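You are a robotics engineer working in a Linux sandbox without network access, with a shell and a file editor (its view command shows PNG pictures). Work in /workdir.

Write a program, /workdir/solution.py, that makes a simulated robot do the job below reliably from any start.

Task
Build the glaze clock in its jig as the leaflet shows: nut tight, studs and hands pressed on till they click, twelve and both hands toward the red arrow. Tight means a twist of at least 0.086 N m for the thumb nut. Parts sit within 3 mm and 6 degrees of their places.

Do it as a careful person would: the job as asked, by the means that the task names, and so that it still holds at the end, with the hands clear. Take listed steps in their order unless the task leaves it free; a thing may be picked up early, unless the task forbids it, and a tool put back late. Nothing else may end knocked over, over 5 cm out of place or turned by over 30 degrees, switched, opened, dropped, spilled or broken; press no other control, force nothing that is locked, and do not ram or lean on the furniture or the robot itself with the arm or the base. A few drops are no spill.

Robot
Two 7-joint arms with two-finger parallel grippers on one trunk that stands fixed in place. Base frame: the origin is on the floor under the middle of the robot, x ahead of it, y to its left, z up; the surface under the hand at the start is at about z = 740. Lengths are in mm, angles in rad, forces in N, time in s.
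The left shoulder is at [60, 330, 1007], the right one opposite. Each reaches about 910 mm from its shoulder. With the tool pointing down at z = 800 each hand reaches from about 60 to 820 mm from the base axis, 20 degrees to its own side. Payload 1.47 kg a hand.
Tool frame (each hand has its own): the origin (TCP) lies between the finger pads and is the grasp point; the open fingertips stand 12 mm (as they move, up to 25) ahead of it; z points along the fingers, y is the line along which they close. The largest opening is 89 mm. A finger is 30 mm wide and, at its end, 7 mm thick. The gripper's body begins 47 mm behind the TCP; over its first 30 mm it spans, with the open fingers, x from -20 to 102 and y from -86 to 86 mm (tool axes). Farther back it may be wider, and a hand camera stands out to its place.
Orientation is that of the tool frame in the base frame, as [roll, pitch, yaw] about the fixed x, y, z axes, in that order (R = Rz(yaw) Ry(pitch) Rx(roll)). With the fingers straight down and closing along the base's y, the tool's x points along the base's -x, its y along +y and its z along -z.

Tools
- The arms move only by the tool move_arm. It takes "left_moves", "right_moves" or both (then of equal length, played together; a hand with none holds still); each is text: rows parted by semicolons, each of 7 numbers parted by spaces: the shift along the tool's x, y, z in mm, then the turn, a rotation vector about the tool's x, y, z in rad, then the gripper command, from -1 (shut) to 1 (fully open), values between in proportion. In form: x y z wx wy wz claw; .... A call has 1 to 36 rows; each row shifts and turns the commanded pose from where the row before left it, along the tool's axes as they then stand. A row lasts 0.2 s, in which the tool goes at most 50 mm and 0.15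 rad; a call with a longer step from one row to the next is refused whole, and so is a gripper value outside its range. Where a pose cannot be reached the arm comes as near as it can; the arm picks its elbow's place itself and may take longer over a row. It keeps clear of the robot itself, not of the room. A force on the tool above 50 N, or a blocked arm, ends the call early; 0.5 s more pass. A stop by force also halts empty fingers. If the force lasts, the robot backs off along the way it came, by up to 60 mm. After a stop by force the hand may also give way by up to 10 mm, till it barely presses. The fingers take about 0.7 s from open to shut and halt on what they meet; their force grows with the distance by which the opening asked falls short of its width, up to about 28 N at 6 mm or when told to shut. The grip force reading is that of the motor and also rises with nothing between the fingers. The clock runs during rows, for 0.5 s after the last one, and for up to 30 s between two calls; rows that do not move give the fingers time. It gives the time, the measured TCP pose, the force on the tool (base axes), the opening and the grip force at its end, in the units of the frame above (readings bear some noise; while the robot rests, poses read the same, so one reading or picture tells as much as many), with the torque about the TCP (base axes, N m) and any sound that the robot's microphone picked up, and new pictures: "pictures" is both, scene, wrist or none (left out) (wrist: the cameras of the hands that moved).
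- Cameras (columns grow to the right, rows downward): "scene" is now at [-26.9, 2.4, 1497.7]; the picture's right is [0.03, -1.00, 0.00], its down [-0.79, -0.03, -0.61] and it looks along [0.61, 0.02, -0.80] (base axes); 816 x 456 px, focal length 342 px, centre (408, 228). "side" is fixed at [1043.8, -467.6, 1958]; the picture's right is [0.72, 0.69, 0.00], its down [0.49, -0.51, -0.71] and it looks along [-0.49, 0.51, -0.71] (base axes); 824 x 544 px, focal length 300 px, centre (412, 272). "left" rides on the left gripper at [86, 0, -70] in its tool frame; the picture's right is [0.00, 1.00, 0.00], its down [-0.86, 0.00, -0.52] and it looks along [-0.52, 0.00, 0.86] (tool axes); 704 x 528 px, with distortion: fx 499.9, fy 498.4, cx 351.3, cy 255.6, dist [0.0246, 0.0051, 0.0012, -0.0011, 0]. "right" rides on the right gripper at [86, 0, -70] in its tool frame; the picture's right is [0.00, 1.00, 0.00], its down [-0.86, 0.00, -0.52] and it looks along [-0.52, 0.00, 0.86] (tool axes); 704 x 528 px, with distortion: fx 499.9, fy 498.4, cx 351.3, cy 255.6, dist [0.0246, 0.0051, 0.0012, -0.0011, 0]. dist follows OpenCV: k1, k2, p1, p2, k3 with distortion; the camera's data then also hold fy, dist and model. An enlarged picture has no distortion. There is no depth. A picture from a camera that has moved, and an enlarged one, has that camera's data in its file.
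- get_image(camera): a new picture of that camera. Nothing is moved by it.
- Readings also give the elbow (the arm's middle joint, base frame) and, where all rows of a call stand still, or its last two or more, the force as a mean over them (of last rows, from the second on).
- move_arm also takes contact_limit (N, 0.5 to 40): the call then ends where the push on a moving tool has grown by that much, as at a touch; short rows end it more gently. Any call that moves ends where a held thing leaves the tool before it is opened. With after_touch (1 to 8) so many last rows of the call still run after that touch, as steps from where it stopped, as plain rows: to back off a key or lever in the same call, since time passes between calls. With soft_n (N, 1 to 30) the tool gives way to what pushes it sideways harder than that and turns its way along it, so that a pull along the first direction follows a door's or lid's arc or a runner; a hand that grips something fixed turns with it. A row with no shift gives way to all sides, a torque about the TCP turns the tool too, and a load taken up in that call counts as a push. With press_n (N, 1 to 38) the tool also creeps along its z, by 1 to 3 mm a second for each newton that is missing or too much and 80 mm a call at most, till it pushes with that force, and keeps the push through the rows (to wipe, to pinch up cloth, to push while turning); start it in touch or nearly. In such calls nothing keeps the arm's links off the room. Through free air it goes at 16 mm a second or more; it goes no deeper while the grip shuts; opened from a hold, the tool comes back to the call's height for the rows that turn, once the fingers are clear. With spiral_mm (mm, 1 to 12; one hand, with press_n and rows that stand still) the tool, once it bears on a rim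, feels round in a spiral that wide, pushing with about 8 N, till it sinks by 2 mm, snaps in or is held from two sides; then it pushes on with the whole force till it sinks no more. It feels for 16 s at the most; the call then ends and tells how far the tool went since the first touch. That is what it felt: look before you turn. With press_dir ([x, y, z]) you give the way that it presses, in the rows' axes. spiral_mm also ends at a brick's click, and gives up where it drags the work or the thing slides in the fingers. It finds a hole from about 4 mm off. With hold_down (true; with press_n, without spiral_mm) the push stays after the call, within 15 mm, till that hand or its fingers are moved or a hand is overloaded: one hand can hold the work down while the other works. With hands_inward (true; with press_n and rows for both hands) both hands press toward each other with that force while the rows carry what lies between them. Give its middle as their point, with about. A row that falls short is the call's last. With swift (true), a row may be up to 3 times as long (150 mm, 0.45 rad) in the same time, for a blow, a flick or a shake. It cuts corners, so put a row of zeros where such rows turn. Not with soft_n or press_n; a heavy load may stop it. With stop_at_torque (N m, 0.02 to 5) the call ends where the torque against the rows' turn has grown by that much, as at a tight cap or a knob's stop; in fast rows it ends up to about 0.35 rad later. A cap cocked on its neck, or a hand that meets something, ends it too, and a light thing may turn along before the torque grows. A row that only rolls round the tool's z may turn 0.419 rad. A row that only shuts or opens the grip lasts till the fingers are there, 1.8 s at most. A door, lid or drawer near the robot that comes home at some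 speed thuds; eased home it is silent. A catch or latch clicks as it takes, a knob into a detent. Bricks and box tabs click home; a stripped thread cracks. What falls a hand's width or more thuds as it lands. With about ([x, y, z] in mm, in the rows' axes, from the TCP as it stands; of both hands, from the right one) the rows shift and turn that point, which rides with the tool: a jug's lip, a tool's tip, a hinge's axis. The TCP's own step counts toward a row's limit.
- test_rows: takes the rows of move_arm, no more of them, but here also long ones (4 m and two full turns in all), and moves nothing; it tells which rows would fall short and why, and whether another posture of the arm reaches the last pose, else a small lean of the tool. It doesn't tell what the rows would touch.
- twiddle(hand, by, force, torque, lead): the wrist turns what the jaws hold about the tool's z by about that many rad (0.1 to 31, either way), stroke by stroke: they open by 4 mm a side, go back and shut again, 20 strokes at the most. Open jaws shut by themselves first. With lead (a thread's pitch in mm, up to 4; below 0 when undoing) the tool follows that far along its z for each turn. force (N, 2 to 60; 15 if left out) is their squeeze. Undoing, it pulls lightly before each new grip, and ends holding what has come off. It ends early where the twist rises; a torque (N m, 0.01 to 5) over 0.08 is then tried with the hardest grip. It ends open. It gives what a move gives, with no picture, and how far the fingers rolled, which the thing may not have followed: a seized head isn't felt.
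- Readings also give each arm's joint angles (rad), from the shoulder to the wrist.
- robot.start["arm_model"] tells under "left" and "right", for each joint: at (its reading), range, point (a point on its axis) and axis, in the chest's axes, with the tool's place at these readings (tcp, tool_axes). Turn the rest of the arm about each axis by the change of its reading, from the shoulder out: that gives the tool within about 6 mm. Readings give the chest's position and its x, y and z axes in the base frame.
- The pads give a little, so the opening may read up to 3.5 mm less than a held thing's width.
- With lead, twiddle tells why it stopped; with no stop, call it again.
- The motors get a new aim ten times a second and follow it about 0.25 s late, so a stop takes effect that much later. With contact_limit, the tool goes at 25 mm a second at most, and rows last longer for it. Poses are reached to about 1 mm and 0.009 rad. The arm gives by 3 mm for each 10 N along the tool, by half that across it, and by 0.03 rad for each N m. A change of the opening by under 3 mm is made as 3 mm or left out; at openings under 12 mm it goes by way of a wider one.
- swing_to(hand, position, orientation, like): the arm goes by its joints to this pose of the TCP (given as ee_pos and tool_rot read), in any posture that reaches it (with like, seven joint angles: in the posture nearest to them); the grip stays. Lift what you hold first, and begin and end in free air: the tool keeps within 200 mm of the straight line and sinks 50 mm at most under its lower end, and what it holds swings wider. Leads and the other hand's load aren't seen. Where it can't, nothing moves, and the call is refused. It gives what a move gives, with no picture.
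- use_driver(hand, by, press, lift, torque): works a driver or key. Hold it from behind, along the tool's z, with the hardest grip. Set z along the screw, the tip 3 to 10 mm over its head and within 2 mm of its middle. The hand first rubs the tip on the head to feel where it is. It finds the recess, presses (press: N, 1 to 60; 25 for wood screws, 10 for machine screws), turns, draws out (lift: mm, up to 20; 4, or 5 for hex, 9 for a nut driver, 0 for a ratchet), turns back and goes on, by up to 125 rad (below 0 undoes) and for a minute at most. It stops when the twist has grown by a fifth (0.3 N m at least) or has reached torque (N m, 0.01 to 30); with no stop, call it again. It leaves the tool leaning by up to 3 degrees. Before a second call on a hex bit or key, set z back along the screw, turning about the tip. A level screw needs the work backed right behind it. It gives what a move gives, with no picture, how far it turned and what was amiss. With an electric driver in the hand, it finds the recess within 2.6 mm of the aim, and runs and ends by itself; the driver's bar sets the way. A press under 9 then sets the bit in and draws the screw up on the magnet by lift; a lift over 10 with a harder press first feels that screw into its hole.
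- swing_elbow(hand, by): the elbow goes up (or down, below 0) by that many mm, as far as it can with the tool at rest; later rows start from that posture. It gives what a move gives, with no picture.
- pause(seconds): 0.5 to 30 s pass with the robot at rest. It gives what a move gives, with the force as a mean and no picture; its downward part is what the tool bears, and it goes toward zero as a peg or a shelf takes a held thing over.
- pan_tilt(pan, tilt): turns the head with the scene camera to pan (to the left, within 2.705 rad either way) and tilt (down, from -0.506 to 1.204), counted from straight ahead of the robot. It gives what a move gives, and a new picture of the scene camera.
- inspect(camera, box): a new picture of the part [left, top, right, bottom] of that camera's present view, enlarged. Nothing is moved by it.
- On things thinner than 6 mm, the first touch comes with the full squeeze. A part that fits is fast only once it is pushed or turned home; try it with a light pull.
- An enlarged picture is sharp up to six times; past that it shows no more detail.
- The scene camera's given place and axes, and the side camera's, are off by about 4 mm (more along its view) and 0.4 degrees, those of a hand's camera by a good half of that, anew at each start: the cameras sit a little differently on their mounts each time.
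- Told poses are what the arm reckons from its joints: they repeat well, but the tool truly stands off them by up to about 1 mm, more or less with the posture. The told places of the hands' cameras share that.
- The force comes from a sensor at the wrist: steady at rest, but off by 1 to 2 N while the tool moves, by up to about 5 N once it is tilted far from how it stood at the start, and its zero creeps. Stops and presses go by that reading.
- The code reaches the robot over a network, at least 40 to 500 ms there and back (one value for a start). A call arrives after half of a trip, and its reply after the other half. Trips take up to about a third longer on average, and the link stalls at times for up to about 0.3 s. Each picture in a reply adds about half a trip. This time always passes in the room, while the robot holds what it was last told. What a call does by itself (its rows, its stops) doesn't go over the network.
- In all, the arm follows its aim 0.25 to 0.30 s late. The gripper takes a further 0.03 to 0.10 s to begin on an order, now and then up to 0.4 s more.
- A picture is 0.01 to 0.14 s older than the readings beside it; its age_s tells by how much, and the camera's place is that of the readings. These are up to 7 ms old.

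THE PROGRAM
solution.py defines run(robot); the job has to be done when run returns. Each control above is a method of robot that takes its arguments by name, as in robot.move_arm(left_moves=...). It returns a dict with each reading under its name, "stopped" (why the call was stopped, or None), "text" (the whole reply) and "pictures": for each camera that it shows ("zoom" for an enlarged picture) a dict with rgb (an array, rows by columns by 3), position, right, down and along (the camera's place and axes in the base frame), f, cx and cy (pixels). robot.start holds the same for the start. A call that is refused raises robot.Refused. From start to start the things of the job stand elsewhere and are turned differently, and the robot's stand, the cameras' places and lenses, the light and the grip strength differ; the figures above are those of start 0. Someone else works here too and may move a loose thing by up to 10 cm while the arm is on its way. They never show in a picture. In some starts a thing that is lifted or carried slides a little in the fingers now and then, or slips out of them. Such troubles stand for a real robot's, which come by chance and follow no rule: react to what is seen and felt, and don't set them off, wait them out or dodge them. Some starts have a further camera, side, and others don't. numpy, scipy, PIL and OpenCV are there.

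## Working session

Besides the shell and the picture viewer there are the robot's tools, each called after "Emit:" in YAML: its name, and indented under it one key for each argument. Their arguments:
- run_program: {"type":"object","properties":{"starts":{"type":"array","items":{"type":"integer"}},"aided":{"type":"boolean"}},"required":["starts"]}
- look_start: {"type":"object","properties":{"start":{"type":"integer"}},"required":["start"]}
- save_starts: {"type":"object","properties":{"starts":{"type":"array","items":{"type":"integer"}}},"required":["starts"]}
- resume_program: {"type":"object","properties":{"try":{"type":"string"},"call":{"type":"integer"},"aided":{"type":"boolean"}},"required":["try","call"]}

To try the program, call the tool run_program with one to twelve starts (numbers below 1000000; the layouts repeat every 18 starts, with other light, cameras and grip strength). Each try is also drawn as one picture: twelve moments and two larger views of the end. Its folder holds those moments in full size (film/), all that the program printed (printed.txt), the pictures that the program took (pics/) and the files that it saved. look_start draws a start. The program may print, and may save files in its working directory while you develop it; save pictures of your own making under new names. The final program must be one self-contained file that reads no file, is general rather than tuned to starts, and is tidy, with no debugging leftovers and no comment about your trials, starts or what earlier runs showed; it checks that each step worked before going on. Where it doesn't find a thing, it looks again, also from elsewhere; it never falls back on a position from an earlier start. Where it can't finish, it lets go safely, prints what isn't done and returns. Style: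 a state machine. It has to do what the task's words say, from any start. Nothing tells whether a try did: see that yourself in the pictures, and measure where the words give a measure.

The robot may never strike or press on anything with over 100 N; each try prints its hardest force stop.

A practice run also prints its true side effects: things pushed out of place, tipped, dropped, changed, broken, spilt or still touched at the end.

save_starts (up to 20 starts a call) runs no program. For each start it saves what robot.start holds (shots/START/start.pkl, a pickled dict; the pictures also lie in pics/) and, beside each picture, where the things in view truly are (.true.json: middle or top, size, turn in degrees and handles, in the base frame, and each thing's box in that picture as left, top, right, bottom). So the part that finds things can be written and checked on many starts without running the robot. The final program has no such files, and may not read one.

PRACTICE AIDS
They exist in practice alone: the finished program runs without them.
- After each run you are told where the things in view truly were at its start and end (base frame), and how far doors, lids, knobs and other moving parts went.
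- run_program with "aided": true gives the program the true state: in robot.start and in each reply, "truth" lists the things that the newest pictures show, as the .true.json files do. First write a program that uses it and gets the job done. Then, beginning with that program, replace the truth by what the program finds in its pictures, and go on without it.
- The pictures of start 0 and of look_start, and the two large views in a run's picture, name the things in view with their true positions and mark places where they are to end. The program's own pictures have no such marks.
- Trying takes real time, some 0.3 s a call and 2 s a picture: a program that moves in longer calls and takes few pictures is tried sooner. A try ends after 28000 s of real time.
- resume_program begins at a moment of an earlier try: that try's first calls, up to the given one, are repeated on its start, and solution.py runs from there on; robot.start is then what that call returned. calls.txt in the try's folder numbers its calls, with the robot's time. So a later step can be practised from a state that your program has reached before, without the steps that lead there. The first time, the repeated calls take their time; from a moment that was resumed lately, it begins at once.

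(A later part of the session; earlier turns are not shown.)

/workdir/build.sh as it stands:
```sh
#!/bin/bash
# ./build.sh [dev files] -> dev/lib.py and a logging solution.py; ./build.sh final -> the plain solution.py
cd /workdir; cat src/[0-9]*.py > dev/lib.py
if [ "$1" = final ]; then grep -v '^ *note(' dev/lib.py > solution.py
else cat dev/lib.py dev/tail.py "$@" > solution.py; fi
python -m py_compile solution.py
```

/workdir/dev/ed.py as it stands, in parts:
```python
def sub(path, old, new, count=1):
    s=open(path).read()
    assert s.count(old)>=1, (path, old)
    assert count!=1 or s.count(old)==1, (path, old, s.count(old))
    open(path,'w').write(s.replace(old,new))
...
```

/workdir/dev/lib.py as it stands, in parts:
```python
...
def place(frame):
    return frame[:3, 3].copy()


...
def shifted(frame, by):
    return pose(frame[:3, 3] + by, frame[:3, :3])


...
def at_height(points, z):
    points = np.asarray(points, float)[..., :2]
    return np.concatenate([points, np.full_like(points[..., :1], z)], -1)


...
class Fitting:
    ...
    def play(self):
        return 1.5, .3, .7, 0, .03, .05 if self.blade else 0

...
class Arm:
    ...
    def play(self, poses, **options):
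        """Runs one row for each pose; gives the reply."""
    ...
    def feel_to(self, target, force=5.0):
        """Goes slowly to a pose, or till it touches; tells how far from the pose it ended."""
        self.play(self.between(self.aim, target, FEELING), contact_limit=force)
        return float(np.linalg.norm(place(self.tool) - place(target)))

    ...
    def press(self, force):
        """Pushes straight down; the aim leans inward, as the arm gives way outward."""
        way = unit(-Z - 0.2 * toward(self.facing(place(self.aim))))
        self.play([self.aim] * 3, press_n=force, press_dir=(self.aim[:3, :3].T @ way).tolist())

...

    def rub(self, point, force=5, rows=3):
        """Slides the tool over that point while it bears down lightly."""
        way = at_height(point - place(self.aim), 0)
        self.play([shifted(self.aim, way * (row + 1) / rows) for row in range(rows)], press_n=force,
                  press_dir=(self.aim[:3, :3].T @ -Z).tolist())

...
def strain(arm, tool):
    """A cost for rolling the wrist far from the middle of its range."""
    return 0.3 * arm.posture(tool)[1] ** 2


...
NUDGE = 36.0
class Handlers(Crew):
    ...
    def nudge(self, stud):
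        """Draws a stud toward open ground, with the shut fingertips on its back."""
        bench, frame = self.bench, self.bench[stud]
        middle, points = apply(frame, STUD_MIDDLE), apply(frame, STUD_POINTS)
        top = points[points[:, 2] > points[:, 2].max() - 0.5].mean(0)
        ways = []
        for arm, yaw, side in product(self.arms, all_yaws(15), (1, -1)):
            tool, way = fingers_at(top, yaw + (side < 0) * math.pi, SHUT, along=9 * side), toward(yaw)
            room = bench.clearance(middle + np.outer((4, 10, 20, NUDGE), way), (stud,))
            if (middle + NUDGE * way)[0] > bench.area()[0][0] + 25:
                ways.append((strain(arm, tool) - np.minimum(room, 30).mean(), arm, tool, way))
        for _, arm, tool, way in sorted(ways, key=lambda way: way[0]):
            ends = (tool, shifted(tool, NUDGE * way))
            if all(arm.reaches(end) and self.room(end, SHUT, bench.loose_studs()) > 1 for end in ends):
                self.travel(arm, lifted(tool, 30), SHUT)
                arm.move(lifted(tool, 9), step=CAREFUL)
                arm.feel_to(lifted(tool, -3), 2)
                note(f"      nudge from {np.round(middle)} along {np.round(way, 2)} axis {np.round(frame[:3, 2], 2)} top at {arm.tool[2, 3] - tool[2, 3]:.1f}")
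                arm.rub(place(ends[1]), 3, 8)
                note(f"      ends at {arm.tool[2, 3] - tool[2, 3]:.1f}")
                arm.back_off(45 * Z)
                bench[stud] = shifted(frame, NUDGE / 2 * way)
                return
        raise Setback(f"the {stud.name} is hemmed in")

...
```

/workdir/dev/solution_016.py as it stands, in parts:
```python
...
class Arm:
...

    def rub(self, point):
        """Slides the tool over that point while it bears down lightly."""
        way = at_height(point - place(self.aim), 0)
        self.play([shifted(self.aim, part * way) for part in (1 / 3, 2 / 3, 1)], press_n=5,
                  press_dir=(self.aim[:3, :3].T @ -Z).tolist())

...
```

```bash
cd /workdir && cat src/70_crew.py src/80_job.py
```

```text
# --------------------------------------------------------------------------
# Both arms at the bench: getting about, and looking
# --------------------------------------------------------------------------

TRAVEL_HEIGHT = TABLE_Z + 82


def scene_tiles(view, low, high, columns, rows):
    """Boxes of the scene picture that together show this part of the table."""
    boxes = []
    for x0, x1 in zip(*[np.linspace(low[0], high[0], rows + 1)[i:] for i in (0, 1)]):
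        corners = view.project([(x, y, TABLE_Z + up) for x in (x0, x1) for y in (low[1], high[1])
                                for up in (0, 20)])
        (left, top), (right, bottom) = np.clip([corners.min(0), corners.max(0)], 0, view.size)
        edges = np.linspace(left, right, columns + 1)
        for first, last in zip(edges, edges[1:]):
            width = max(last - first + 6, (bottom - top + 4) * view.size[0] / view.size[1])
            half = np.minimum(width * view.size / view.size[0], view.size) / 2
            middle = np.clip([(first + last) / 2, (top + bottom) / 2], half, view.size - half)
            boxes.append([int(value) for value in (*(middle - half), *(middle + half))])
    return boxes


class Crew:
    """The two arms and the head, with what they know of the bench."""

    def __init__(self, robot):
        readings = dict(robot.start)
        self.arms = [Arm(robot, readings, side) for side in ("left", "right")]
        self.bench = Bench()
        self.failed_grips = []
        self.barred_spots = []        # where a stud could not be laid down

    def other(self, arm):
        return self.arms[1 - self.arms.index(arm)]

    def nearest_first(self, point):
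        return sorted(self.arms, key=lambda arm: flat_distance(point, arm.chain.shoulder))

    @staticmethod
    def parked(arm, roll=0.0):
        return pose(arm.parking, pointing_down(arm.facing(arm.parking) + roll))

    def route(self, arm, target, opening):
        """A low way to a pose on which the hand and its load keep clear of things."""
        points = hand_points(max(arm.width, opening), fine=False)
        if arm.load:
            load = arm.load.points()
            points = np.concatenate([points, load, load - arm.load.margin * arm.aim[2, :3]])
        best = None
        for back, height in product((0, 50, 110), TRAVEL_HEIGHT + np.arange(0, 132, 16)):
            ends = [pose((end[0, 3] - back, end[1, 3], max(end[2, 3], height)), end[:3, :3])
                    for end in (arm.aim, target)]
            swept = np.array([apply(step, points)
                              for step in [ends[0]] + arm.between(*ends, CAREFUL)])
            room = min(self.bench.clearance(swept).min(), swept[..., 2].min() - TABLE_Z)
            if best is None or room > best[0] + 1:
                best = room, [shifted(ends[0], back * X), *ends, shifted(ends[1], back * X)]
            if room > 10:
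                break
        stops = [arm.aim]
        for stop in best[1] + [target]:
            if not np.allclose(stop, stops[-1], atol=1e-3):
                stops.append(stop)
        return stops[1:] or [target]

    def go(self, arm, target, opening=None):
        """Near the leaflets the elbow is raised first, which keeps the wrist away from them."""
        opening = arm.opening if opening is None else opening
        stops, step = self.route(arm, target, opening), arm.load.step if arm.load else FAST
        leaflets = self.bench.leaflets
        if leaflets and leaflets.distance(at_height(place(target), TABLE_Z)) < 150:
            high = stops[:-1] if len(stops) > 1 and target[2, 3] < TRAVEL_HEIGHT else stops
            arm.move(*high, step=step, opening=opening)
            stops = stops[len(high):]
            if arm.elbow_aside > 70:
                arm.raise_elbow()
        if stops:
            arm.move(*stops, step=step, opening=opening)

    def park(self, arm):
        if flat_distance(place(arm.aim), arm.parking) > 20:
            self.go(arm, self.parked(arm, arm.posture(arm.aim)[1] * arm.flipped))
        if arm.twisted and not arm.load:
            arm.swing(self.parked(arm))

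    def travel(self, arm, target, opening=None):
        """Goes to a pose, once the other arm is out of the way."""
        self.park(self.other(arm))
        if arm.flipped and not arm.load and angle_between(arm.aim[:3, 2], -Z) < 0.4:
            self.park(arm)
        self.go(arm, target, opening)

    def lookouts(self, arm, point, distance, margin, side):
        """Tool poses from which the camera looks down on a point, the best first."""
        points = hand_points(FULL_OPENING, fine=False)
        ways = product((0.33, 0.15, 0.55, 0.0), (0, 0.6, -0.6, 1.3, -1.3, 2.4, -2.4))
        best_pitch = 0.0 if side else 0.33
        for pitch, roll in sorted(ways, key=lambda way: 3 * abs(way[0] - best_pitch) + abs(way[1] - side)):
            rotation = pointing_down(arm.facing(point) + roll, pitch)
            sight = rotation @ NOMINAL_MOUNT[:3, :3] @ unit([0, -0.1, 1])
            target = pose(point - distance * sight - rotation @ place(NOMINAL_MOUNT), rotation)
            line_of_sight = point - np.arange(30.0, 70.0, 10.0)[:, None] * sight
            if (self.bench.clearance(apply(target, points)).min() > 10 and arm.reaches(target)
                    and self.bench.clearance(line_of_sight, (MOVEMENT,)).min() > margin):
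                yield target

    def look(self, point, distance, arms=None, side=0.0, calibrating=False):
        """A picture of that point from the first of these hands that can take one.

        With side, the camera goes that far round the point and looks aslant.
        """
        for margin, further, arm in product((7, -99), (1.0, 1.4), arms or self.nearest_first(point)):
            for target in self.lookouts(arm, point, further * distance, margin, side):
                self.travel(arm, target, FULL_OPENING)
                return arm.view(calibrating)
        raise OutOfReach(f"no camera can be brought over {np.round(point)}")

    def look_aslant(self, arm, point, roll):
        """A picture from an upright hand over that point, which shows the shaft from the side."""
        self.travel(arm, pose(point + 125 * Z, pointing_down(arm.facing(point) + arm.sign * roll)),
                    FULL_OPENING)
        return arm.view()

    def scene_view(self, box=None):
        if box is None:
            picture = self.arms[0].call("get_image", camera="scene")["pictures"]["scene"]
        else:
            picture = self.arms[0].call("inspect", camera="scene", box=box)["pictures"]["zoom"]
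        view = View(picture, gain=table_gain(picture))
        for arm in self.arms:
            view.hide(apply(arm.tool, hand_points(arm.width, fine=False)))
        return view

    def scene_close_ups(self):
        """Finds the jig, and takes enlarged pictures of the table round it."""
        overview = self.scene_view()
        if overview.gain is None:
            raise Setback("the table is not in view")
        jig = JIG.find(Plan([overview], (200, -700), (1000, 700), TABLE_Z + 12, 5), all_yaws(15))
        if jig is None:
            raise Setback("the jig is not in view")
        self.bench[JIG] = jig
        views = [self.scene_view(box) for box in scene_tiles(overview, *self.bench.area(), 3, 2)]
        gain = np.median([view.gain for view in [overview, *views] if view.gain is not None], 0)
        for view in views:
            view.gain = gain
        return views

    def measure_board(self, board):
        known = self.bench[board]
        view = self.look(place(known), 130 + 1.4 * max(board.half_x, board.half_y), calibrating=True)
        frame, _ = Plan.around([view], place(known), 160, 2).match(board.template(),
                                                                   [yaw_of(known)], 3)
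        fit = fit_outline([view], frame, board.outline, [6, 6, 0, 0, 0, .03], [6, 3, 1.5, 0.8], 0.5)
        note("board", view, fit, board.outline)
        if fit.share < 0.4:
            raise Setback(f"the {board.name} could not be measured")
        self.bench[board] = fit.frame
        return view

    def correct(self, views, told_jig):
        """Moves the scene camera's pictures so that they agree with the measured boards."""
        def outline(eye):
            parts = []
            for board in BOARDS:
                frame = inverse(self.bench[JIG]) @ self.bench[board]
                points, directions = board.outline(apply(inverse(frame), eye))
                parts.append((apply(frame, points), directions @ frame[:3, :3].T))
            return joined(parts)

        fit = fit_outline(views, told_jig, outline, [6, 6, 6, .007, .007, .007], [6, 4, 2, 1], 0.6)
        for view in views:
            view.camera = self.bench[JIG] @ inverse(fit.frame) @ view.camera

    def measure_jig(self, view):
        fit = fit_outline([view], self.bench[JIG], JIG.outline, [2, 2, 0, 0, 0, 0], [4, 2, 1, 0.5], 0.5)
        note(f"      jig change {np.round(place(fit.frame) - place(self.bench[JIG]), 2)} share {fit.share:.2f}/{fit.seen}")
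        if fit.share > 0.6:
            self.bench[JIG] = fit.frame

    def measure_face(self, view, mounted):
        """Notes where the face with these parts on it and the shaft are, as this camera has them."""
        bench = self.bench
        on_shaft = [part for part in mounted if part in FITTINGS]
        view = view.less(bench.solids_of(part for part in mounted if part in STUDS))
        dial = view.less(bench.solids_of(on_shaft))
        for turned in (0, 0.08, -0.08, 0.16, -0.16, 0.24, -0.24):
            fit = fit_outline([dial], bench[FACE] @ flat_pose((0, 0, 0), turned), FACE.outline,
                              [2, 2, 1, 0, 0, .04], [4, 2, 1, 0.5])
            if fit.share > 0.45:
                break
        else:
            raise Setback("the face does not show where it should")
        note(f"      face shift {np.round(place(fit.frame) - place(bench[FACE]), 2)} share {fit.share:.2f}/{fit.seen} yaw {wrap(yaw_of(fit.frame) - yaw_of(bench[JIG])):.3f}")
        bench[FACE] = fit.frame
        if HOUR_HAND not in mounted:
            shaft = fit_shaft(view, fit.frame @ pose(bench.shaft),
                              max((part.seat + part.height for part in on_shaft), default=0))
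            note(f"      shaft {np.round(place(inverse(fit.frame) @ shaft.frame), 2)} share {shaft.share:.2f}/{shaft.seen}")
            if shaft.share > 0.7 and shaft.seen > 30:
                bench.shaft = place(inverse(fit.frame) @ shaft.frame)

# --------------------------------------------------------------------------
# The job, as a state machine
# --------------------------------------------------------------------------

NUT_PITCH = 1.0
NUT_TORQUE = 0.13                 # N m; safely over what counts as tight
SETBACKS_FOR_A_PART = 9
STEPS_FOR_A_PART = 80
TROUBLES = (Setback, ArithmeticError, LookupError, ValueError, cv2.error)   # or a useless picture


class State(Enum):
    PREPARE = auto()
    SURVEY = auto()
    NEXT_PART = auto()
    LOCATE = auto()
    SEARCH = auto()
    TAKE_LARGE_PART = auto()
    TAKE_FITTING = auto()
    TAKE_STUD = auto()
    NUDGE_STUD = auto()
    HAND_OVER = auto()
    SET_ON = auto()
    TURN_FACE = auto()
    TIGHTEN_NUT = auto()
    PRESS_HOME = auto()
    PUSH_HOME = auto()
    CHECK_MOVEMENT = auto()
    CHECK_FACE = auto()
    CHECK_PART = auto()
    INSPECT = auto()
    RECOVER = auto()
    PUT_DOWN = auto()
    FINISH = auto()
    DONE = auto()


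@dataclass
class Placing:
    """How a part is put in its place."""
    arm: Arm
    seat: np.ndarray
    stance: np.ndarray = None     # the tool's pose as it let go of the part
    fast: bool = False            # whether the part has been felt or heard to go home
    retries: int = 1              # how often it may be set on again without a new grip


class Job:
    """Each state has a method of its name, which does one step and gives the state to follow."""

    def __init__(self, robot):
        self.robot = robot
        self.crew = Handlers(robot)
        self.bench = self.crew.bench
        self.placer, self.picker = self.crew.arms
        self.part = None              # the part that is being worked on
        self.searched = False         # whether a search has just turned it up
        self.nudged = False           # whether it has been nudged since a grip was last tried
        self.placing = None           # how it is put in its place, once that has been chosen
        self.placed = {}              # the placings of the parts that have been let go there
        self.first_places = {}        # where the large parts lay when they were first taken
        self.steps, self.setbacks = Counter(), Counter()
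        self.trouble, self.astray = "it took too many tries", []

    def run(self):
        state = State.PREPARE
        while state is not State.DONE:
            self.steps[self.part] += 1
            if self.steps[self.part] == STEPS_FOR_A_PART:
                state = State.RECOVER
            note(f"== {state.name} {self.part.name if self.part else ''}")
            try:
                state = getattr(self, state.name.lower())()
            except TROUBLES as trouble:
                note(f"!! {trouble}" + ("" if isinstance(trouble, Setback) else traceback.format_exc()))
                self.trouble = trouble
                self.setbacks[self.part] += 1
                stuck = self.setbacks[self.part] > SETBACKS_FOR_A_PART + 3
                state = State.PUT_DOWN if stuck else State.RECOVER
        self.report()

    def report(self):
        left = [part.name for part in LEAFLET_ORDER if part not in self.bench.fitted]
        if left:
            print(f"Not fitted: {', '.join(left)}; {self.trouble}.")
        elif self.astray:
            print(f"All parts are on, but not pointing to the arrow: {', '.join(self.astray)}.")
        else:
            print("The clock is built.")

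    # Getting to know the bench

    def prepare(self):
        for arm in self.crew.arms:
            arm.calibrate(self.robot.start["pictures"][arm.side])
        return State.SURVEY

    def survey(self):
        crew, bench = self.crew, self.bench
        for arm in crew.arms:
            arm.swing(lifted(crew.parked(arm), 180))
        views = crew.scene_close_ups()
        plan = Plan(views, *bench.area(), TABLE_Z + 10, 4)
        bench.frames.clear()
        for board in BOARDS:
            frame = board.find(plan, all_yaws(10), ~bench.cover(plan, margin=25))
            if frame is None:
                raise Setback(f"the {board.name} is not in view")
            bench[board] = frame
        bench.take_stock(views)
        told_jig = bench[JIG]
        near = [crew.measure_board(board) for board in reversed(BOARDS)]
        crew.correct(views, told_jig)
        bench.frames = {board: bench[board] for board in BOARDS}
        bench.take_stock(views)
        for view, board in zip(near, reversed(BOARDS)):
            bench.see_studs(view, place(bench[board]), 170)
< truncated lines 321-453 >
...       grips.append(peg_grip(self.picker, frame, floor))
        return self.crew.best_grip(stud, grips)

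    def take_stud(self):
        """Takes the stud by its peg, or first lays it or a stud that hems it in somewhere else."""
        crew, bench, stud = self.crew, self.bench, self.part
        grip = self.stud_grip(stud)
        neighbours = [other for other in bench.loose_studs() if other in bench.frames
                      and 0 < flat_distance(place(bench[other]), place(bench[stud])) < 45]
        for other in neighbours:
            room = grip.room if grip else -6
            if room < 0 and (aside := self.stud_grip(other)) and aside.room > room + 2:
                stud, grip = other, aside
        if not self.nudged and (grip is None or grip.room < 2 and self.setbacks[self.part]):
            return State.NUDGE_STUD
        self.nudged = False
        crew.take(stud, grip)
        if grip.slide:
            grip.arm.load.held = pose((-FINGER_HALF_WIDTH, 0, grip.arm.load.held[2, 3]),
                                      turn(-math.pi / 2 * Y))
            return State.HAND_OVER
        crew.shift_stud(grip.arm, self.picker)
        return State.NEXT_PART

    def nudge_stud(self):
        self.nudged = True
        self.crew.nudge(self.part)
        return State.NEXT_PART

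    def stud_stance(self):
        """The stud's seat, and how the placer has to hold it: clear of the rim, and leaning if far."""
        bench, arm = self.bench, self.placer
        hole = bench.seat(self.part)
        outward = heading(hole - place(bench[FACE]))
        ways = []
        for side, pitch in product((1, -1), (0, 0.06, 0.12, 0.2, 0.3)):
            seat = flat_pose(hole, outward + (side < 0) * math.pi)
            tool = fingers_at(hole + max(4.5 - 14 * pitch, 1.8) * Z, yaw_of(seat), 2 * STUD_RADIUS,
                              side * pitch, side * (5 - 12 * pitch))
            if arm.reaches(tool) and arm.reaches(lifted(tool, 50)):
                cramped = max(12 - self.crew.room(tool, 22, (FACE, *STUDS)), 0)
                ways.append((strain(arm, tool) + cramped + 20 * pitch, seat, inverse(tool) @ seat))
        if not ways:
            raise Setback(f"the hole for the {self.part.name} is out of reach")
        return min(ways, key=lambda way: way[0])[1:]

    def hand_over(self):
        """The picker offers the head, and the placer takes it from behind, crosswise."""
        crew, picker, placer, stud = self.crew, self.picker, self.placer, self.part
        seat, held = self.stud_stance()
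        side = placer.sign
        to_peg, picker_z = unit([0, -side, -1]), unit([0, side, -1])
        spot = place(self.bench[JIG]) + (-30, -side * 135, 70)
        offer = pose((0, 0, 0), np.c_[to_peg, np.cross(picker_z, to_peg), picker_z])
        crew.travel(picker, shifted(offer, spot - apply(offer, place(picker.load.held))))
        crew.check_load(picker)
        frame = pose(place(picker.tool @ picker.load.held),
                     np.c_[X, np.cross(-to_peg, X), -to_peg])
        tool = frame @ inverse(held)
        crew.go(placer, shifted(tool, -80 * to_peg), 44)
        placer.move(shifted(tool, -30 * to_peg), step=CAREFUL)
        view = placer.view()
        fit = fit_outline([view], frame, head_outline, [2, 2, 1, .05, .05, 0], [4, 2, 1, 0.5])
        note("offered " + stud.name, view, fit, head_outline)
        note(f"      offer change {np.round(place(inverse(frame) @ fit.frame), 2)} {np.round(turn_vector((inverse(frame) @ fit.frame)[:3, :3]), 3)}")
        crew.check_load(picker)
        if fit.share > 0.35:
            tool = fit.frame @ inverse(held)
        placer.move(tool @ pose(-15 * Z), step=CAREFUL, opening=28)
        if placer.feel_to(tool) > 3:
            raise Setback(f"the fingers met the {stud.name} too soon")
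        placer.grip(SHUT)
        if not placer.holds(2 * STUD_RADIUS):
            raise Setback(f"the {stud.name} was missed in the air")
        picker.load, placer.load = None, Load(stud, held, frame, 2 * STUD_RADIUS)
        picker.grip(16)
        placer.move(placer.aim @ pose(-25 * Z), step=CAREFUL)
        picker.move(picker.aim @ pose(-50 * Z))
        self.placing = Placing(placer, seat)
        return State.SET_ON

    # Putting a part in its place, and making it fast

    def set_on(self):
        """Holds the part over its place, measures both, and feels it down."""
        crew, bench, part, placing = self.crew, self.bench, self.part, self.placing
        arm, height = placing.arm, bench.first_touch(part)
        view = crew.show_load(arm, placing.seat, height + max(arm.load.margin, 12))
        if part is MOVEMENT:
            crew.measure_jig(view)
        elif part is not FACE:
            crew.measure_face(view, bench.fitted)
        placing.seat = pose(bench.seat(part), placing.seat[:3, :3])
        arm.clicked = False
        crew.lower(arm, placing.seat, height + (8 if part is FACE else 3))
        if part in (*STUDS, *HANDS):
            return State.PRESS_HOME
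        if part is NUT:
            arm.press(4)
        self.leave_on_seat(fast=part is not NUT)
        return State.TIGHTEN_NUT if part is NUT else self.checking()

    def leave_on_seat(self, fast):
        """Between studs the fingers open only just enough to come free."""
        placing = self.placed[self.part] = self.placing
        placing.stance, placing.fast = placing.arm.aim, fast
        self.crew.let_go(placing.arm, 3.2 if self.part in STUDS else 12.0)

    def turn_face(self):
        """Turns the loose face on the shaft by its rim, till its twelve points to the arrow."""
        crew, bench = self.crew, self.bench
        seat = flat_pose(place(bench[FACE]), yaw_of(bench[JIG]))
        grip = crew.best_grip(FACE, face_grips([self.placer, self.picker], bench[FACE], seat))
        tool, arm = crew.shut_on(FACE, grip), grip.arm
        arm.feel_to(pose(place(bench[FACE]), seat[:3, :3]) @ inverse(bench[FACE]) @ tool)
        arm.grip(grip.opening)
        arm.back_off(45 * Z)
        crew.measure_face(crew.look(place(seat), 200, [arm]), bench.fitted)
        return State.NEXT_PART

    def tighten_nut(self):
        """Runs the nut down, two turns at a time, till the twist tells that it is tight."""
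        crew, placing = self.crew, self.placing
        middle = place(placing.seat)
        ways = [(arm, fingers_at(middle + 3 * Z, arm.facing(middle), 2 * NUT.radius))
                for arm in (placing.arm, crew.other(placing.arm))]
        arm, tool = next((way for way in ways if way[0].reaches(way[1], 30)), ways[0])
        placing.arm, placing.stance = arm, tool
        crew.travel(arm, lifted(tool, 35), 2 * NUT.radius + 10)
        for _ in range(7):
            if arm.feel_to(pose(place(tool), arm.aim[:3, :3])) > 3:
                raise Setback("the fingers met something beside the nut")
            reply = arm.call("twiddle", hand=arm.side, by=2 * math.tau, force=15, torque=NUT_TORQUE,
                             lead=NUT_PITCH)
            arm.aim, arm.opening = arm.tool, arm.width
            if "rose to the torque" in reply["text"]:
                placing.fast = True
                arm.back_off(45 * Z)
                return State.CHECK_PART
        raise Setback("the nut does not come tight")

    def press_home(self):
        """Presses the held part in, no harder than it takes to make it click."""
        arm = self.placing.arm
        arm.press_till_click((12, 17, 22))
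        note(f"      seat miss {np.round(place(arm.tool @ arm.load.held) - place(self.placing.seat), 2)}")
        self.leave_on_seat(fast=arm.clicked)
        return State.CHECK_PART

    def push_home(self):
        """Pushes on top of a part with the fingertips; on the hour hand they straddle the pin."""
        part, placing = self.part, self.placing
        top = place(placing.seat) + (STUD_TOP if part in STUDS else part.height) * Z
        opening = 6.0 if part is HOUR_HAND else SHUT
        arm, tool = self.placer, min((fingers_at(top, yaw_of(placing.stance) + flip, opening)
                                      for flip in (0, math.pi)),
                                     key=lambda tool: strain(self.placer, tool))
        if not arm.reaches(lifted(tool, 30)):
            arm, rotation = placing.arm, placing.stance[:3, :3]
            tool = pose(top - tip_ahead(opening) * rotation[:, 2], rotation)
        self.crew.travel(arm, lifted(tool, 30), opening)
        arm.move(lifted(tool, 12), step=CAREFUL)
        arm.clicked = False
        arm.feel_to(lifted(tool, -2), 3)
        note(f"      top at {arm.tool[2, 3] - tool[2, 3]:.1f}")
        arm.press_till_click((20, 26, 32))
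        note(f"      top at {arm.tool[2, 3] - tool[2, 3]:.1f}")
        placing.fast = arm.clicked or abs(arm.tool[2, 3] - tool[2, 3]) < 1.5
        arm.back_off(45 * Z)
        return State.CHECK_PART

    # Checking

    def checking(self):
        return {MOVEMENT: State.CHECK_MOVEMENT, FACE: State.CHECK_FACE}.get(self.part,
                                                                            State.CHECK_PART)

    def accept(self, frame):
        self.bench[self.part] = frame
        self.bench.fitted.append(self.part)
        return State.NEXT_PART

    def reject(self):
        """From here on the part counts as a loose one again."""
        del self.placed[self.part]
        return Setback(f"the {self.part.name} does not sit in its place")

    def check_movement(self):
        crew, arm, seat = self.crew, self.placing.arm, self.placing.seat
        views = [crew.look_aslant(arm, place(seat), roll) for roll in (0.5, -1.0)]
        fit = fit_outline(views, seat, MOVEMENT.outline, [2, 2, 3, 0, 0, .05], [4, 2, 1, 0.5])
        note("seated movement", views[0], fit, MOVEMENT.outline)
        note(f"      off {np.round(place(inverse(seat) @ fit.frame), 2)} {yaw_of(inverse(seat) @ fit.frame):.3f}")
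        if fit.share < 0.55 or not lies_near(fit.frame, seat, 3.8, 0.07):
            raise self.reject()
        for view in views:
            self.bench.see_studs(view, place(seat), 150)
        return self.accept(pose(at_height(place(fit.frame), seat[2, 3]), fit.frame[:3, :3]))

    def check_face(self):
        """It has to lie level in its place, with the shaft standing through it."""
        crew, arm, seat = self.crew, self.placing.arm, self.placing.seat
        views = [crew.look(place(seat), 200, [arm]), crew.look_aslant(arm, place(seat), 0)]
        fit = fit_outline(views, seat, FACE.outline, [2, 2, 4, .05, .05, .05], [5, 3, 2, 1, 0.5])
        note("seated face", views[1], fit, FACE.outline)
        note(f"      off {np.round(place(inverse(seat) @ fit.frame), 2)} {np.round(turn_vector((inverse(seat) @ fit.frame)[:3, :3]), 3)} shaft {fit_shaft(views[1], upright(fit.frame), 0).share:.2f}")
        if fit.share < 0.55 or not lies_near(fit.frame, seat, 3.5, 0.06):
            raise self.reject()
        if fit_shaft(views[1], upright(fit.frame), 0).share < 0.35:
            self.bench.fitted.remove(MOVEMENT)
            raise self.reject()
        return self.accept(upright(fit.frame))

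    def check_part(self):
        """Looks whether the part sits on its seat, and goes on only if it is fast there."""
        crew, bench, part, placing = self.crew, self.bench, self.part, self.placing
        crew.travel(placing.arm, lifted(placing.stance, 50), 50)
        view = placing.arm.view()
        bench[part] = placing.seat
        crew.measure_face(view, [*bench.fitted, part])
        seat = placing.seat = pose(bench.seat(part), placing.seat[:3, :3])
        fit = part.fit_seated(view, seat)
        note("check " + part.name, view, fit, part.outline)
        note(f"      sits {np.round(place(fit.frame) - place(seat), 2)} {yaw_of(inverse(seat) @ fit.frame):.3f}")
        shown, proud = fit.share > 0.45, fit.frame[2, 3] - seat[2, 3]
        if placing.fast and not (shown and proud > (2.5 if part in (WASHER, NUT) else part.caught)):
            return self.accept(pose(place(seat), fit.frame[:3, :3]) if shown else seat)
        placing.fast = False
        if shown and part is not WASHER and proud < part.caught + 1:
            return State.TIGHTEN_NUT if part is NUT else State.PUSH_HOME
        bench[part] = fit.frame if shown else seat
        raise self.reject()

    def inspect(self):
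        """A last look at the whole clock."""
        crew, bench = self.crew, self.bench
        view = crew.look(place(bench[FACE]), 220, [self.placer, self.picker])
        note("final", view)
        crew.measure_face(view, bench.fitted)
        self.astray = [part.name for part in (FACE, *HANDS) if abs(bench.yaw_error(part)) > 0.1]
        note(f"      yaw {[round(bench.yaw_error(part), 3) for part in (FACE, *HANDS)]}")
        return State.FINISH

    # When a step has not worked

    def recover(self):
        """Brings the hands clear; what they still hold is tried again, or else put down."""
        crew, bench = self.crew, self.bench
        for arm in (self.placer, self.picker):
            arm.aim = arm.tool
            if arm.load and arm.empty:
                below = bench.on_floor(place(arm.aim @ arm.load.held))
                bench[arm.load.part], arm.load = pose(below), None
            if not arm.load and arm.opening == SHUT and not arm.empty:
                arm.grip(arm.width + 8)
            if arm.aim[2, 3] < TRAVEL_HEIGHT + 60:
                handing_over = abs(arm.aim[2, 1]) > 0.6
                arm.back_off(40 * (-arm.aim[:3, 2] if handing_over else Z))
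        for arm in (self.placer, self.picker):
            if arm.twisted and not arm.load and not crew.other(arm).load:
                crew.park(arm)
        given_up = (self.setbacks[self.part] > SETBACKS_FOR_A_PART
                    or self.steps[self.part] >= STEPS_FOR_A_PART)
        if self.placing and self.placing.arm.load and self.placing.retries and not given_up:
            self.placing.retries -= 1
            return State.SET_ON
        for arm in (self.placer, self.picker):
            if arm.load and arm.load.part in STUDS:
                crew.shift_stud(arm, self.picker)
            elif arm.load:
                crew.lay_down(arm, arm.load.source @ inverse(arm.load.held), 45, 12)
        if given_up:
            return State.FINISH
        return State.SURVEY if self.part is None else State.NEXT_PART

    def put_down(self):
        """The last resort: what a hand still holds is felt straight down, and left where it touches."""
        for arm in self.crew.arms:
            with suppress(*TROUBLES):
                arm.aim = arm.tool
                down = arm.between(arm.aim, lifted(arm.aim, TABLE_Z - arm.aim[2, 3]), FEELING)
                if arm.load and arm.play(down, contact_limit=3)["stopped"]:
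                    self.crew.let_go(arm, 12)
        return State.DONE

    def finish(self):
        for arm in self.crew.arms:
            self.crew.park(arm)
        return State.DONE


def run(robot):
    Job(robot).run()
```

```bash
cd /workdir && sed -n 112,256p src/80_job.py; cat dev/x_nudge.py; cat dev/ed.py; cat dev/sum.py
```

```text
        near = [crew.measure_board(board) for board in reversed(BOARDS)]
        crew.correct(views, told_jig)
        bench.frames = {board: bench[board] for board in BOARDS}
        bench.take_stock(views)
        for view, board in zip(near, reversed(BOARDS)):
            bench.see_studs(view, place(bench[board]), 170)
        self.placer, self.picker = crew.nearest_first(place(bench[JIG]) + 20 * Y)
        return State.NEXT_PART

    def next_part(self):
        """Follows the leaflet, but first lays aside what is in the way of a large part."""
        bench = self.bench
        self.heed_pops()
        part = next((part for part in LEAFLET_ORDER if part not in bench.fitted), None)
        if part is None:
            return State.INSPECT
        if part is FACE:
            part = next((stud for stud in STUDS if self.in_the_way(stud)), FACE)
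        elif part is MOVEMENT and self.in_the_way(FACE):
            part = FACE
        if part is not self.part:
            self.part, self.crew.failed_grips = part, []
        self.placing, self.searched = self.placed.get(part), False
        if self.placing:
            return self.checking()
        if part is NUT and abs(bench.yaw_error(FACE)) > 0.035 and self.steps[NUT] < 12:
            return State.TURN_FACE
        return State.LOCATE

    def heed_pops(self):
        """Where a pop was heard, the parts that had clicked home no longer count as fast."""
        bench = self.bench
        for arm in self.crew.arms:
            for spot, part in product(arm.pops, (*STUDS, *HANDS)):
                covered = part is HOUR_HAND and MINUTE_HAND in self.placed
                if (part in bench.fitted and not covered
                        and flat_distance(spot, place(bench[part])) < 50):
                    self.placed[part].fast = False
                    bench.fitted.remove(part)
            arm.pops.clear()

    def in_the_way(self, part):
        """Whether the face lies over the jig's pocket, or a stud where the face would cover it."""
        bench = self.bench
        if part not in bench.frames:
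            return False
        if part is FACE:
            return flat_distance(place(bench[FACE]), place(bench[JIG])) < RIM_OUTSIDE + 30
        return (self.setbacks[part] < 7 and
                flat_distance(apply(bench[part], STUD_MIDDLE), place(bench[JIG])) < RIM_OUTSIDE + 45)

    def locate(self):
        """Looks closely at the place where the part was last seen."""
        crew, bench, part = self.crew, self.bench, self.part
        if part not in bench.frames:
            return State.SEARCH
        known = bench[part]
        distance = {MOVEMENT: 220, FACE: 270}.get(part, 175)
        by_picker = part in STUDS and flat_distance(place(known), self.picker.chain.shoulder) < 740
        view = crew.look(place(known), distance, [self.picker, self.placer] if by_picker else None,
                         side=(0, 0, 1.3, -1.3)[self.setbacks[part] % 4] * (part in STUDS))
        seen = bench.measure_fitting(view, part, known) if part in FITTINGS else Sighting()
        if seen.merit < 0.6:
            seen = bench.see(view, part, place(known), 150 if part is FACE else 115)
        expected = seen.merit and flat_distance(place(seen.frame), place(known)) < 25
        trusted = self.searched or expected and self.setbacks[part] < 2
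        if seen.merit < ((0.35 if trusted else 0.7) if part in STUDS else 0.5):
            note("not seen " + part.name, view)
            if self.searched:
                raise Setback(f"the {part.name} does not show from near")
            return State.SEARCH
        bench[part] = seen.frame
        note("located " + part.name, view, bench[part], part.outline)
        if part not in STUDS and STUDS[-1] not in bench.fitted:
            bench.see_studs(view, place(bench[part]), 150)
        if part in STUDS:
            return State.TAKE_STUD
        return State.TAKE_FITTING if part in FITTINGS else State.TAKE_LARGE_PART

    def search(self):
        """Looks over the whole table with the hands' cameras, from the last known place outward."""
        crew, bench, part = self.crew, self.bench, self.part
        jig = place(bench[JIG])
        last = place(bench.frames.pop(part)) if part in bench.frames else jig
        shift = 35 * toward(2.4 * self.setbacks[part])
        points = [at_height(jig + shift + (x, y, 0), TABLE_Z + 40) for x in (-130, 50)
                  for y in range(-400, 401, 200)]
        best = Sighting()
        for point in [last, *sorted(points, key=lambda point: flat_distance(point, last))]:
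            try:
                view = crew.look(bench.on_floor(point), 310)
            except OutOfReach:
                continue
            seen = bench.see(view, part, point, 230)
            note(f"search {part.name}", view, seen.frame, part.outline)
            if seen.merit:
                seen.merit -= 0.12 * sum(flat_distance(place(tool), place(seen.frame)) < 25
                                         for tool in crew.failed_grips)
            best = surest([best, seen])
            if best.merit > (0.78 if part in STUDS else 0.6):
                break
        if best.merit < 0.35:
            raise Setback(f"the {part.name} is nowhere to be seen")
        bench[part], self.searched = best.frame, True
        return State.LOCATE

    # Taking the parts

    def take_large_part(self):
        """A face that is taken before its turn goes back to where it first lay."""
        crew, bench, part = self.crew, self.bench, self.part
        first_place = self.first_places.setdefault(part, bench[part])
        early = part is FACE and MOVEMENT not in bench.fitted
        seat = first_place if early else flat_pose(bench.seat(part), yaw_of(bench[JIG]))
        grips = movement_grips if part is MOVEMENT else face_grips
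        grip = crew.best_grip(part, grips([self.placer, self.picker], bench[part], seat))
        crew.take(part, grip)
        if early:
            crew.lay_down(grip.arm, seat @ inverse(grip.arm.load.held), 45, 12)
            return State.NEXT_PART
        self.placing = Placing(grip.arm, seat)
        return State.SET_ON

    def take_fitting(self):
        crew, bench, part = self.crew, self.bench, self.part
        frame, seat = bench[part], flat_pose(bench.seat(part), yaw_of(bench[JIG]))
        grip = crew.best_grip(part, fitting_grips(crew.nearest_first(place(frame)), part, frame, seat,
                                                  bench.on_floor(place(frame))[2] + 0.3))
        crew.take(part, grip)
        self.placing = Placing(grip.arm, grip.goal @ grip.arm.load.held)
        return State.SET_ON

    def stud_grip(self, stud):
        """By its peg if its turn has come and that can be done, and else by its head."""
        bench, frame = self.bench, self.bench[stud]
        floor = bench.on_floor(place(frame))[2]
        grips = list(head_grips([self.picker, self.placer], frame, floor))
        if stud is self.part and NUT in bench.fitted and abs(frame[2, 2]) < 0.15:
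            grips.append(peg_grip(self.picker, frame, floor))
        return self.crew.best_grip(stud, grips)

    def take_stud(self):
        """Takes the stud by its peg, or first lays it or a stud that hems it in somewhere else."""
        crew, bench, stud = self.crew, self.bench, self.part
        grip = self.stud_grip(stud)

def _x_next(self):
    todo = self.__dict__.setdefault("todo", [STUDS[i] for i in (5, 6, 11, 0, 1, 2, 3, 10)])
    if not todo: return State.FINISH
    stud = self.part = todo.pop(0)
    self.searched = False
    if self.locate() is not State.TAKE_STUD: return State.NEXT_PART
    g0 = self.stud_grip(stud); a = apply(self.bench[stud], STUD_MIDDLE)
    self.crew.nudge(stud)
    if self.locate() is not State.TAKE_STUD:
        note("NUDGED lost " + stud.name); return State.NEXT_PART
    g1 = self.stud_grip(stud); b = apply(self.bench[stud], STUD_MIDDLE)
    note(f"NUDGED {stud.name} by {np.round(b - a)} axis {np.round(self.bench[stud][:3, 2], 1)} room {g0 and round(g0.room, 1)} -> {g1 and round(g1.room, 1)}")
    return State.NEXT_PART
Job.next_part = _x_next
def sub(path, old, new, count=1):
    s=open(path).read()
    assert s.count(old)>=1, (path, old)
    assert count!=1 or s.count(old)==1, (path, old, s.count(old))
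    open(path,'w').write(s.replace(old,new))
def between(path, start, end, new):
    s=open(path).read()
    i=s.index(start); j=s.index(end,i+1) if end else len(s)
    open(path,'w').write(s[:i]+new+s[j:])
A='src/60_arm.py'; C='src/70_crew.py'; H='src/75_handling.py'; J='src/80_job.py'; P='src/40_parts.py'; B='src/50_bench.py'
"""Short digest of run logs: python dev/sum.py 009"""
import sys, glob, re
for d in sorted(glob.glob(f'/workdir/runs/{sys.argv[1]}_*')):
    L=open(d+'/log.txt').read().split('\n'); state=''; out=[]; t=''
    states=[l for l in L if l.startswith('== ')]
    for i,l in enumerate(L):
        if l.startswith('== '): state=l[3:]
        m=re.match(r'\s+(\d+\.\d) [lr] ',l)
        if m: t=m.group(1)
        if l.startswith('!!'): out.append(f'  L{i+1} t{t} {state}: {l[3:110]}')
        if l.startswith('== ') and l.split()[1] in ('SEARCH','PUSH_HOME','TURN_FACE'): out.append(f'  L{i+1} t{t} {state}')
        if 'Traceback' in l or 'Error' in l: out.append(f'  L{i+1} {l[:150]}')
        if 'heard' in l and 'snap' not in l: out.append(f'  L{i+1} t{t} {state}: {l[l.index("heard"):][:60]}')
        if 'left the' in l and not l.startswith('!!'): out.append(f'  L{i+1} t{t} {state}: {l[-90:]}')
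    yaws=[float(l.split()[-1]) for l in L if 'face shift' in l]
    rubs=sum("'press_n': 5" in l for l in L)
    fin=[l.strip()[4:] for l in L if l.strip().startswith('yaw ')]
    print(d[14:], f't={t} shifts={sum("TAKE_STUD" in s for s in states)-sum("HAND_OVER" in s for s in states)} rubs={rubs} faceyaw={yaws[:1]}..{yaws[-1:]} hands={fin}')
    print('\n'.join(out[:int(sys.argv[2]) if len(sys.argv)>2 else 14])) if out else None
```

```bash
cd /workdir && python - <<'E'
import sys; sys.path.insert(0,'dev')
from ed import *
sub(H,'''        """Draws a stud toward open ground, with the shut fingertips on its back."""''','''        """Rolls a stud toward open ground, with the shut fingertips on its back."""''')
sub(H,'''                ways.append((strain(arm, tool) - np.minimum(room, 30).mean(), arm, tool, way))
''','''                ways.append((strain(arm, tool) + 25 * (way @ frame[:3, 2]) ** 2
                             - np.minimum(room, 30).mean(), arm, tool, way))
''')
sub(H,'''                arm.rub(place(ends[1]), 3, 8)
''','''                arm.press(3)
                arm.feel_to(shifted(arm.aim, NUDGE * way), 8)
''')
sub(A,'''    def rub(self, point, force=5, rows=3):
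        """Slides the tool over that point while it bears down lightly."""
        way = at_height(point - place(self.aim), 0)
        self.play([shifted(self.aim, way * (row + 1) / rows) for row in range(rows)], press_n=force,
''','''    def rub(self, point):
        """Slides the tool over that point while it bears down lightly."""
        way = at_height(point - place(self.aim), 0)
        self.play([shifted(self.aim, way * (row + 1) / 3) for row in range(3)], press_n=5,
''')
E
grep -n "\.rub(" src/*.py; ./build.sh dev/x_nudge.py
```

```text
src/75_handling.py:239:                arm.rub(place(aside))
```

Emit:
run_program:
  starts: [70,61,65]

```text
start 70: the program ran to its end; ended at 304 s after 134 calls; force stops 0; side effects: none; picture: runs/021_start70/film.png
truly, at the start (base frame, mm): clock movement middle [407.0, 18.0, 765.0], turned -102.0 degrees; clock face middle [469.0, 234.0, 750.0], turned 14.0 degrees; brass washer middle [472.0, -178.0, 759.0], turned -92.0 degrees; thumb nut middle [471.0, -224.0, 762.0], turned -92.0 degrees; hour stud middle [674.0, -382.0, 748.0], turned -43.0 degrees; hour stud middle [420.0, -74.0, 748.0], turned 8.0 degrees; hour stud middle [418.0, -97.0, 748.0], turned 142.0 degrees; hour stud middle [579.0, -413.0, 748.0], turned -118.0 degrees; hour stud middle [421.0, -365.0, 748.0], turned 8.0 degrees; hour stud middle [591.0, -84.0, 750.0], turned -96.0 degrees; hour stud middle [615.0, -85.0, 748.0], turned 101.0 degrees; hour stud middle [370.0, -61.0, 748.0], turned 147.0 degrees; hour stud middle [525.0, -138.0, 748.0], turned -111.0 degrees; hour stud middle [549.0, -104.0, 748.0], turned -142.0 degrees; hour stud middle [361.0, -251.0, 748.0], turned -69.0 degrees; hour stud middle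 [662.0, -130.0, 750.0], turned -167.0 degrees
truly, at the end (base frame, mm): clock movement middle [407.0, 18.0, 765.0], turned -102.0 degrees; clock face middle [469.0, 234.0, 750.0], turned 14.0 degrees; brass washer middle [472.0, -178.0, 759.0], turned -92.0 degrees; thumb nut middle [471.0, -224.0, 762.0], turned -92.0 degrees; hour stud middle [681.0, -398.0, 748.0], turned 120.0 degrees; hour stud middle [435.0, -64.0, 748.0], turned -148.0 degrees; hour stud middle [433.0, -107.0, 748.0], turned 148.0 degrees; hour stud middle [566.0, -424.0, 748.0], turned 41.0 degrees; hour stud middle [421.0, -365.0, 748.0], turned 8.0 degrees; hour stud middle [595.0, -85.0, 748.0], turned -45.0 degrees; hour stud middle [615.0, -102.0, 748.0], turned 89.0 degrees; hour stud middle [370.0, -61.0, 748.0], turned 147.0 degrees; hour stud middle [525.0, -138.0, 748.0], turned -111.0 degrees; hour stud middle [549.0, -104.0, 748.0], turned -142.0 degrees; hour stud middle [371.0, -266.0, 748.0], turned 119.0 degrees; hour stud middle [673.0, -116.0, 748.0], turned 163.0 degrees
Not fitted: movement, face, washer, nut, red stud, orange stud, yellow stud, green stud, teal stud, blue stud, purple stud, pink stud, white stud, tan stud, brown stud, black stud, hour hand, minute hand; it took too many tries.

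start 61: the program ran to its end; ended at 192 s after 108 calls; force stops 0; side effects: none; picture: runs/021_start61/film.png
truly, at the start (base frame, mm): clock movement middle [419.0, 205.0, 765.0], turned -30.0 degrees; clock face middle [569.0, 314.0, 750.0], turned -2.0 degrees; brass washer middle [398.0, -156.0, 759.0], turned -90.0 degrees; thumb nut middle [398.0, -202.0, 762.0], turned -90.0 degrees; hour stud middle [366.0, 9.0, 748.0], turned 10.0 degrees; hour stud middle [592.0, -35.0, 750.0], turned 97.0 degrees; hour stud middle [353.0, -320.0, 748.0], turned 20.0 degrees; hour stud middle [462.0, -55.0, 748.0], turned -137.0 degrees; hour stud middle [383.0, 119.0, 748.0], turned 171.0 degrees; hour stud middle [348.0, -93.0, 748.0], turned -71.0 degrees; hour stud middle [646.0, -364.0, 748.0], turned -36.0 degrees; hour stud middle [649.0, -59.0, 748.0], turned -6.0 degrees; hour stud middle [311.0, 143.0, 748.0], turned 97.0 degrees; hour stud middle [349.0, -216.0, 748.0], turned 41.0 degrees; hour stud middle [421.0, -35.0, 749.0], turned -115.0 degrees; hour stud middle [410.0, -120.0, 748.0], turned 140.0 degrees
truly, at the end (base frame, mm): clock movement middle [419.0, 205.0, 765.0], turned -30.0 degrees; clock face middle [569.0, 314.0, 750.0], turned -2.0 degrees; brass washer middle [398.0, -156.0, 759.0], turned -90.0 degrees; thumb nut middle [398.0, -202.0, 762.0], turned -90.0 degrees; hour stud middle [348.0, 0.0, 748.0], turned 32.0 degrees; hour stud middle [592.0, -35.0, 750.0], turned 97.0 degrees; hour stud middle [338.0, -328.0, 748.0], turned 28.0 degrees; hour stud middle [454.0, -71.0, 748.0], turned 66.0 degrees; hour stud middle [383.0, 119.0, 748.0], turned 171.0 degrees; hour stud middle [340.0,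 -77.0, 748.0], turned -62.0 degrees; hour stud middle [633.0, -352.0, 748.0], turned -43.0 degrees; hour stud middle [649.0, -59.0, 748.0], turned -6.0 degrees; hour stud middle [311.0, 143.0, 748.0], turned 97.0 degrees; hour stud middle [349.0, -216.0, 748.0], turned 41.0 degrees; hour stud middle [418.0, -36.0, 748.0], turned -133.0 degrees; hour stud middle [399.0, -107.0, 748.0], turned -49.0 degrees
Not fitted: movement, face, washer, nut, red stud, orange stud, yellow stud, green stud, teal stud, blue stud, purple stud, pink stud, white stud, tan stud, brown stud, black stud, hour hand, minute hand; it took too many tries.

start 65: the program ran to its end; ended at 209 s after 118 calls; force stops 0; side effects: none; picture: runs/021_start65/film.png
truly, at the start (base frame, mm): clock movement middle [339.0, 83.0, 765.0], turned 180.0 degrees; clock face middle [467.0, 293.0, 750.0], turned 97.0 degrees; brass washer middle [425.0, -126.0, 759.0], turned -90.0 degrees; thumb nut middle [425.0, -172.0, 762.0], turned -90.0 degrees; hour stud middle [493.0, -34.0, 750.0], turned -116.0 degrees; hour stud middle [532.0, -396.0, 748.0], turned -94.0 degrees; hour stud middle [373.0, -72.0, 748.0], turned 19.0 degrees; hour stud middle [323.0, -175.0, 748.0], turned -64.0 degrees; hour stud middle [384.0, -31.0, 748.0], turned -26.0 degrees; hour stud middle [563.0, -71.0, 748.0], turned -31.0 degrees; hour stud middle [634.0, -363.0, 748.0], turned -28.0 degrees; hour stud middle [435.0, -36.0, 750.0], turned 68.0 degrees; hour stud middle [480.0, -376.0, 748.0], turned 166.0 degrees; hour stud middle [393.0, 89.0, 748.0], turned 171.0 degrees; hour stud middle [497.0, -332.0, 748.0], turned 150.0 degrees; hour stud middle [399.0, -310.0, 748.0],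 turned -167.0 degrees
truly, at the end (base frame, mm): clock movement middle [339.0, 83.0, 765.0], turned 180.0 degrees; clock face middle [467.0, 293.0, 750.0], turned 97.0 degrees; brass washer middle [425.0, -126.0, 759.0], turned -90.0 degrees; thumb nut middle [425.0, -172.0, 762.0], turned -90.0 degrees; hour stud middle [486.0, -37.0, 748.0], turned -141.0 degrees; hour stud middle [530.0, -377.0, 748.0], turned -78.0 degrees; hour stud middle [355.0, -73.0, 748.0], turned -3.0 degrees; hour stud middle [335.0, -187.0, 748.0], turned 135.0 degrees; hour stud middle [384.0, -31.0, 748.0], turned -26.0 degrees; hour stud middle [548.0, -61.0, 748.0], turned -30.0 degrees; hour stud middle [617.0, -356.0, 748.0], turned -25.0 degrees; hour stud middle [435.0, -36.0, 750.0], turned 68.0 degrees; hour stud middle [480.0, -376.0, 748.0], turned 166.0 degrees; hour stud middle [393.0, 89.0, 748.0], turned 171.0 degrees; hour stud middle [483.0, -322.0, 748.0], turned -34.0 degrees; hour stud middle [384.0, -318.0, 748.0], turned 32.0 degrees
Not fitted: movement, face, washer, nut, red stud, orange stud, yellow stud, green stud, teal stud, blue stud, purple stud, pink stud, white stud, tan stud, brown stud, black stud, hour hand, minute hand; it took too many tries.
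```

```bash
cd /workdir && ./build.sh
```

```text
(no output)
```

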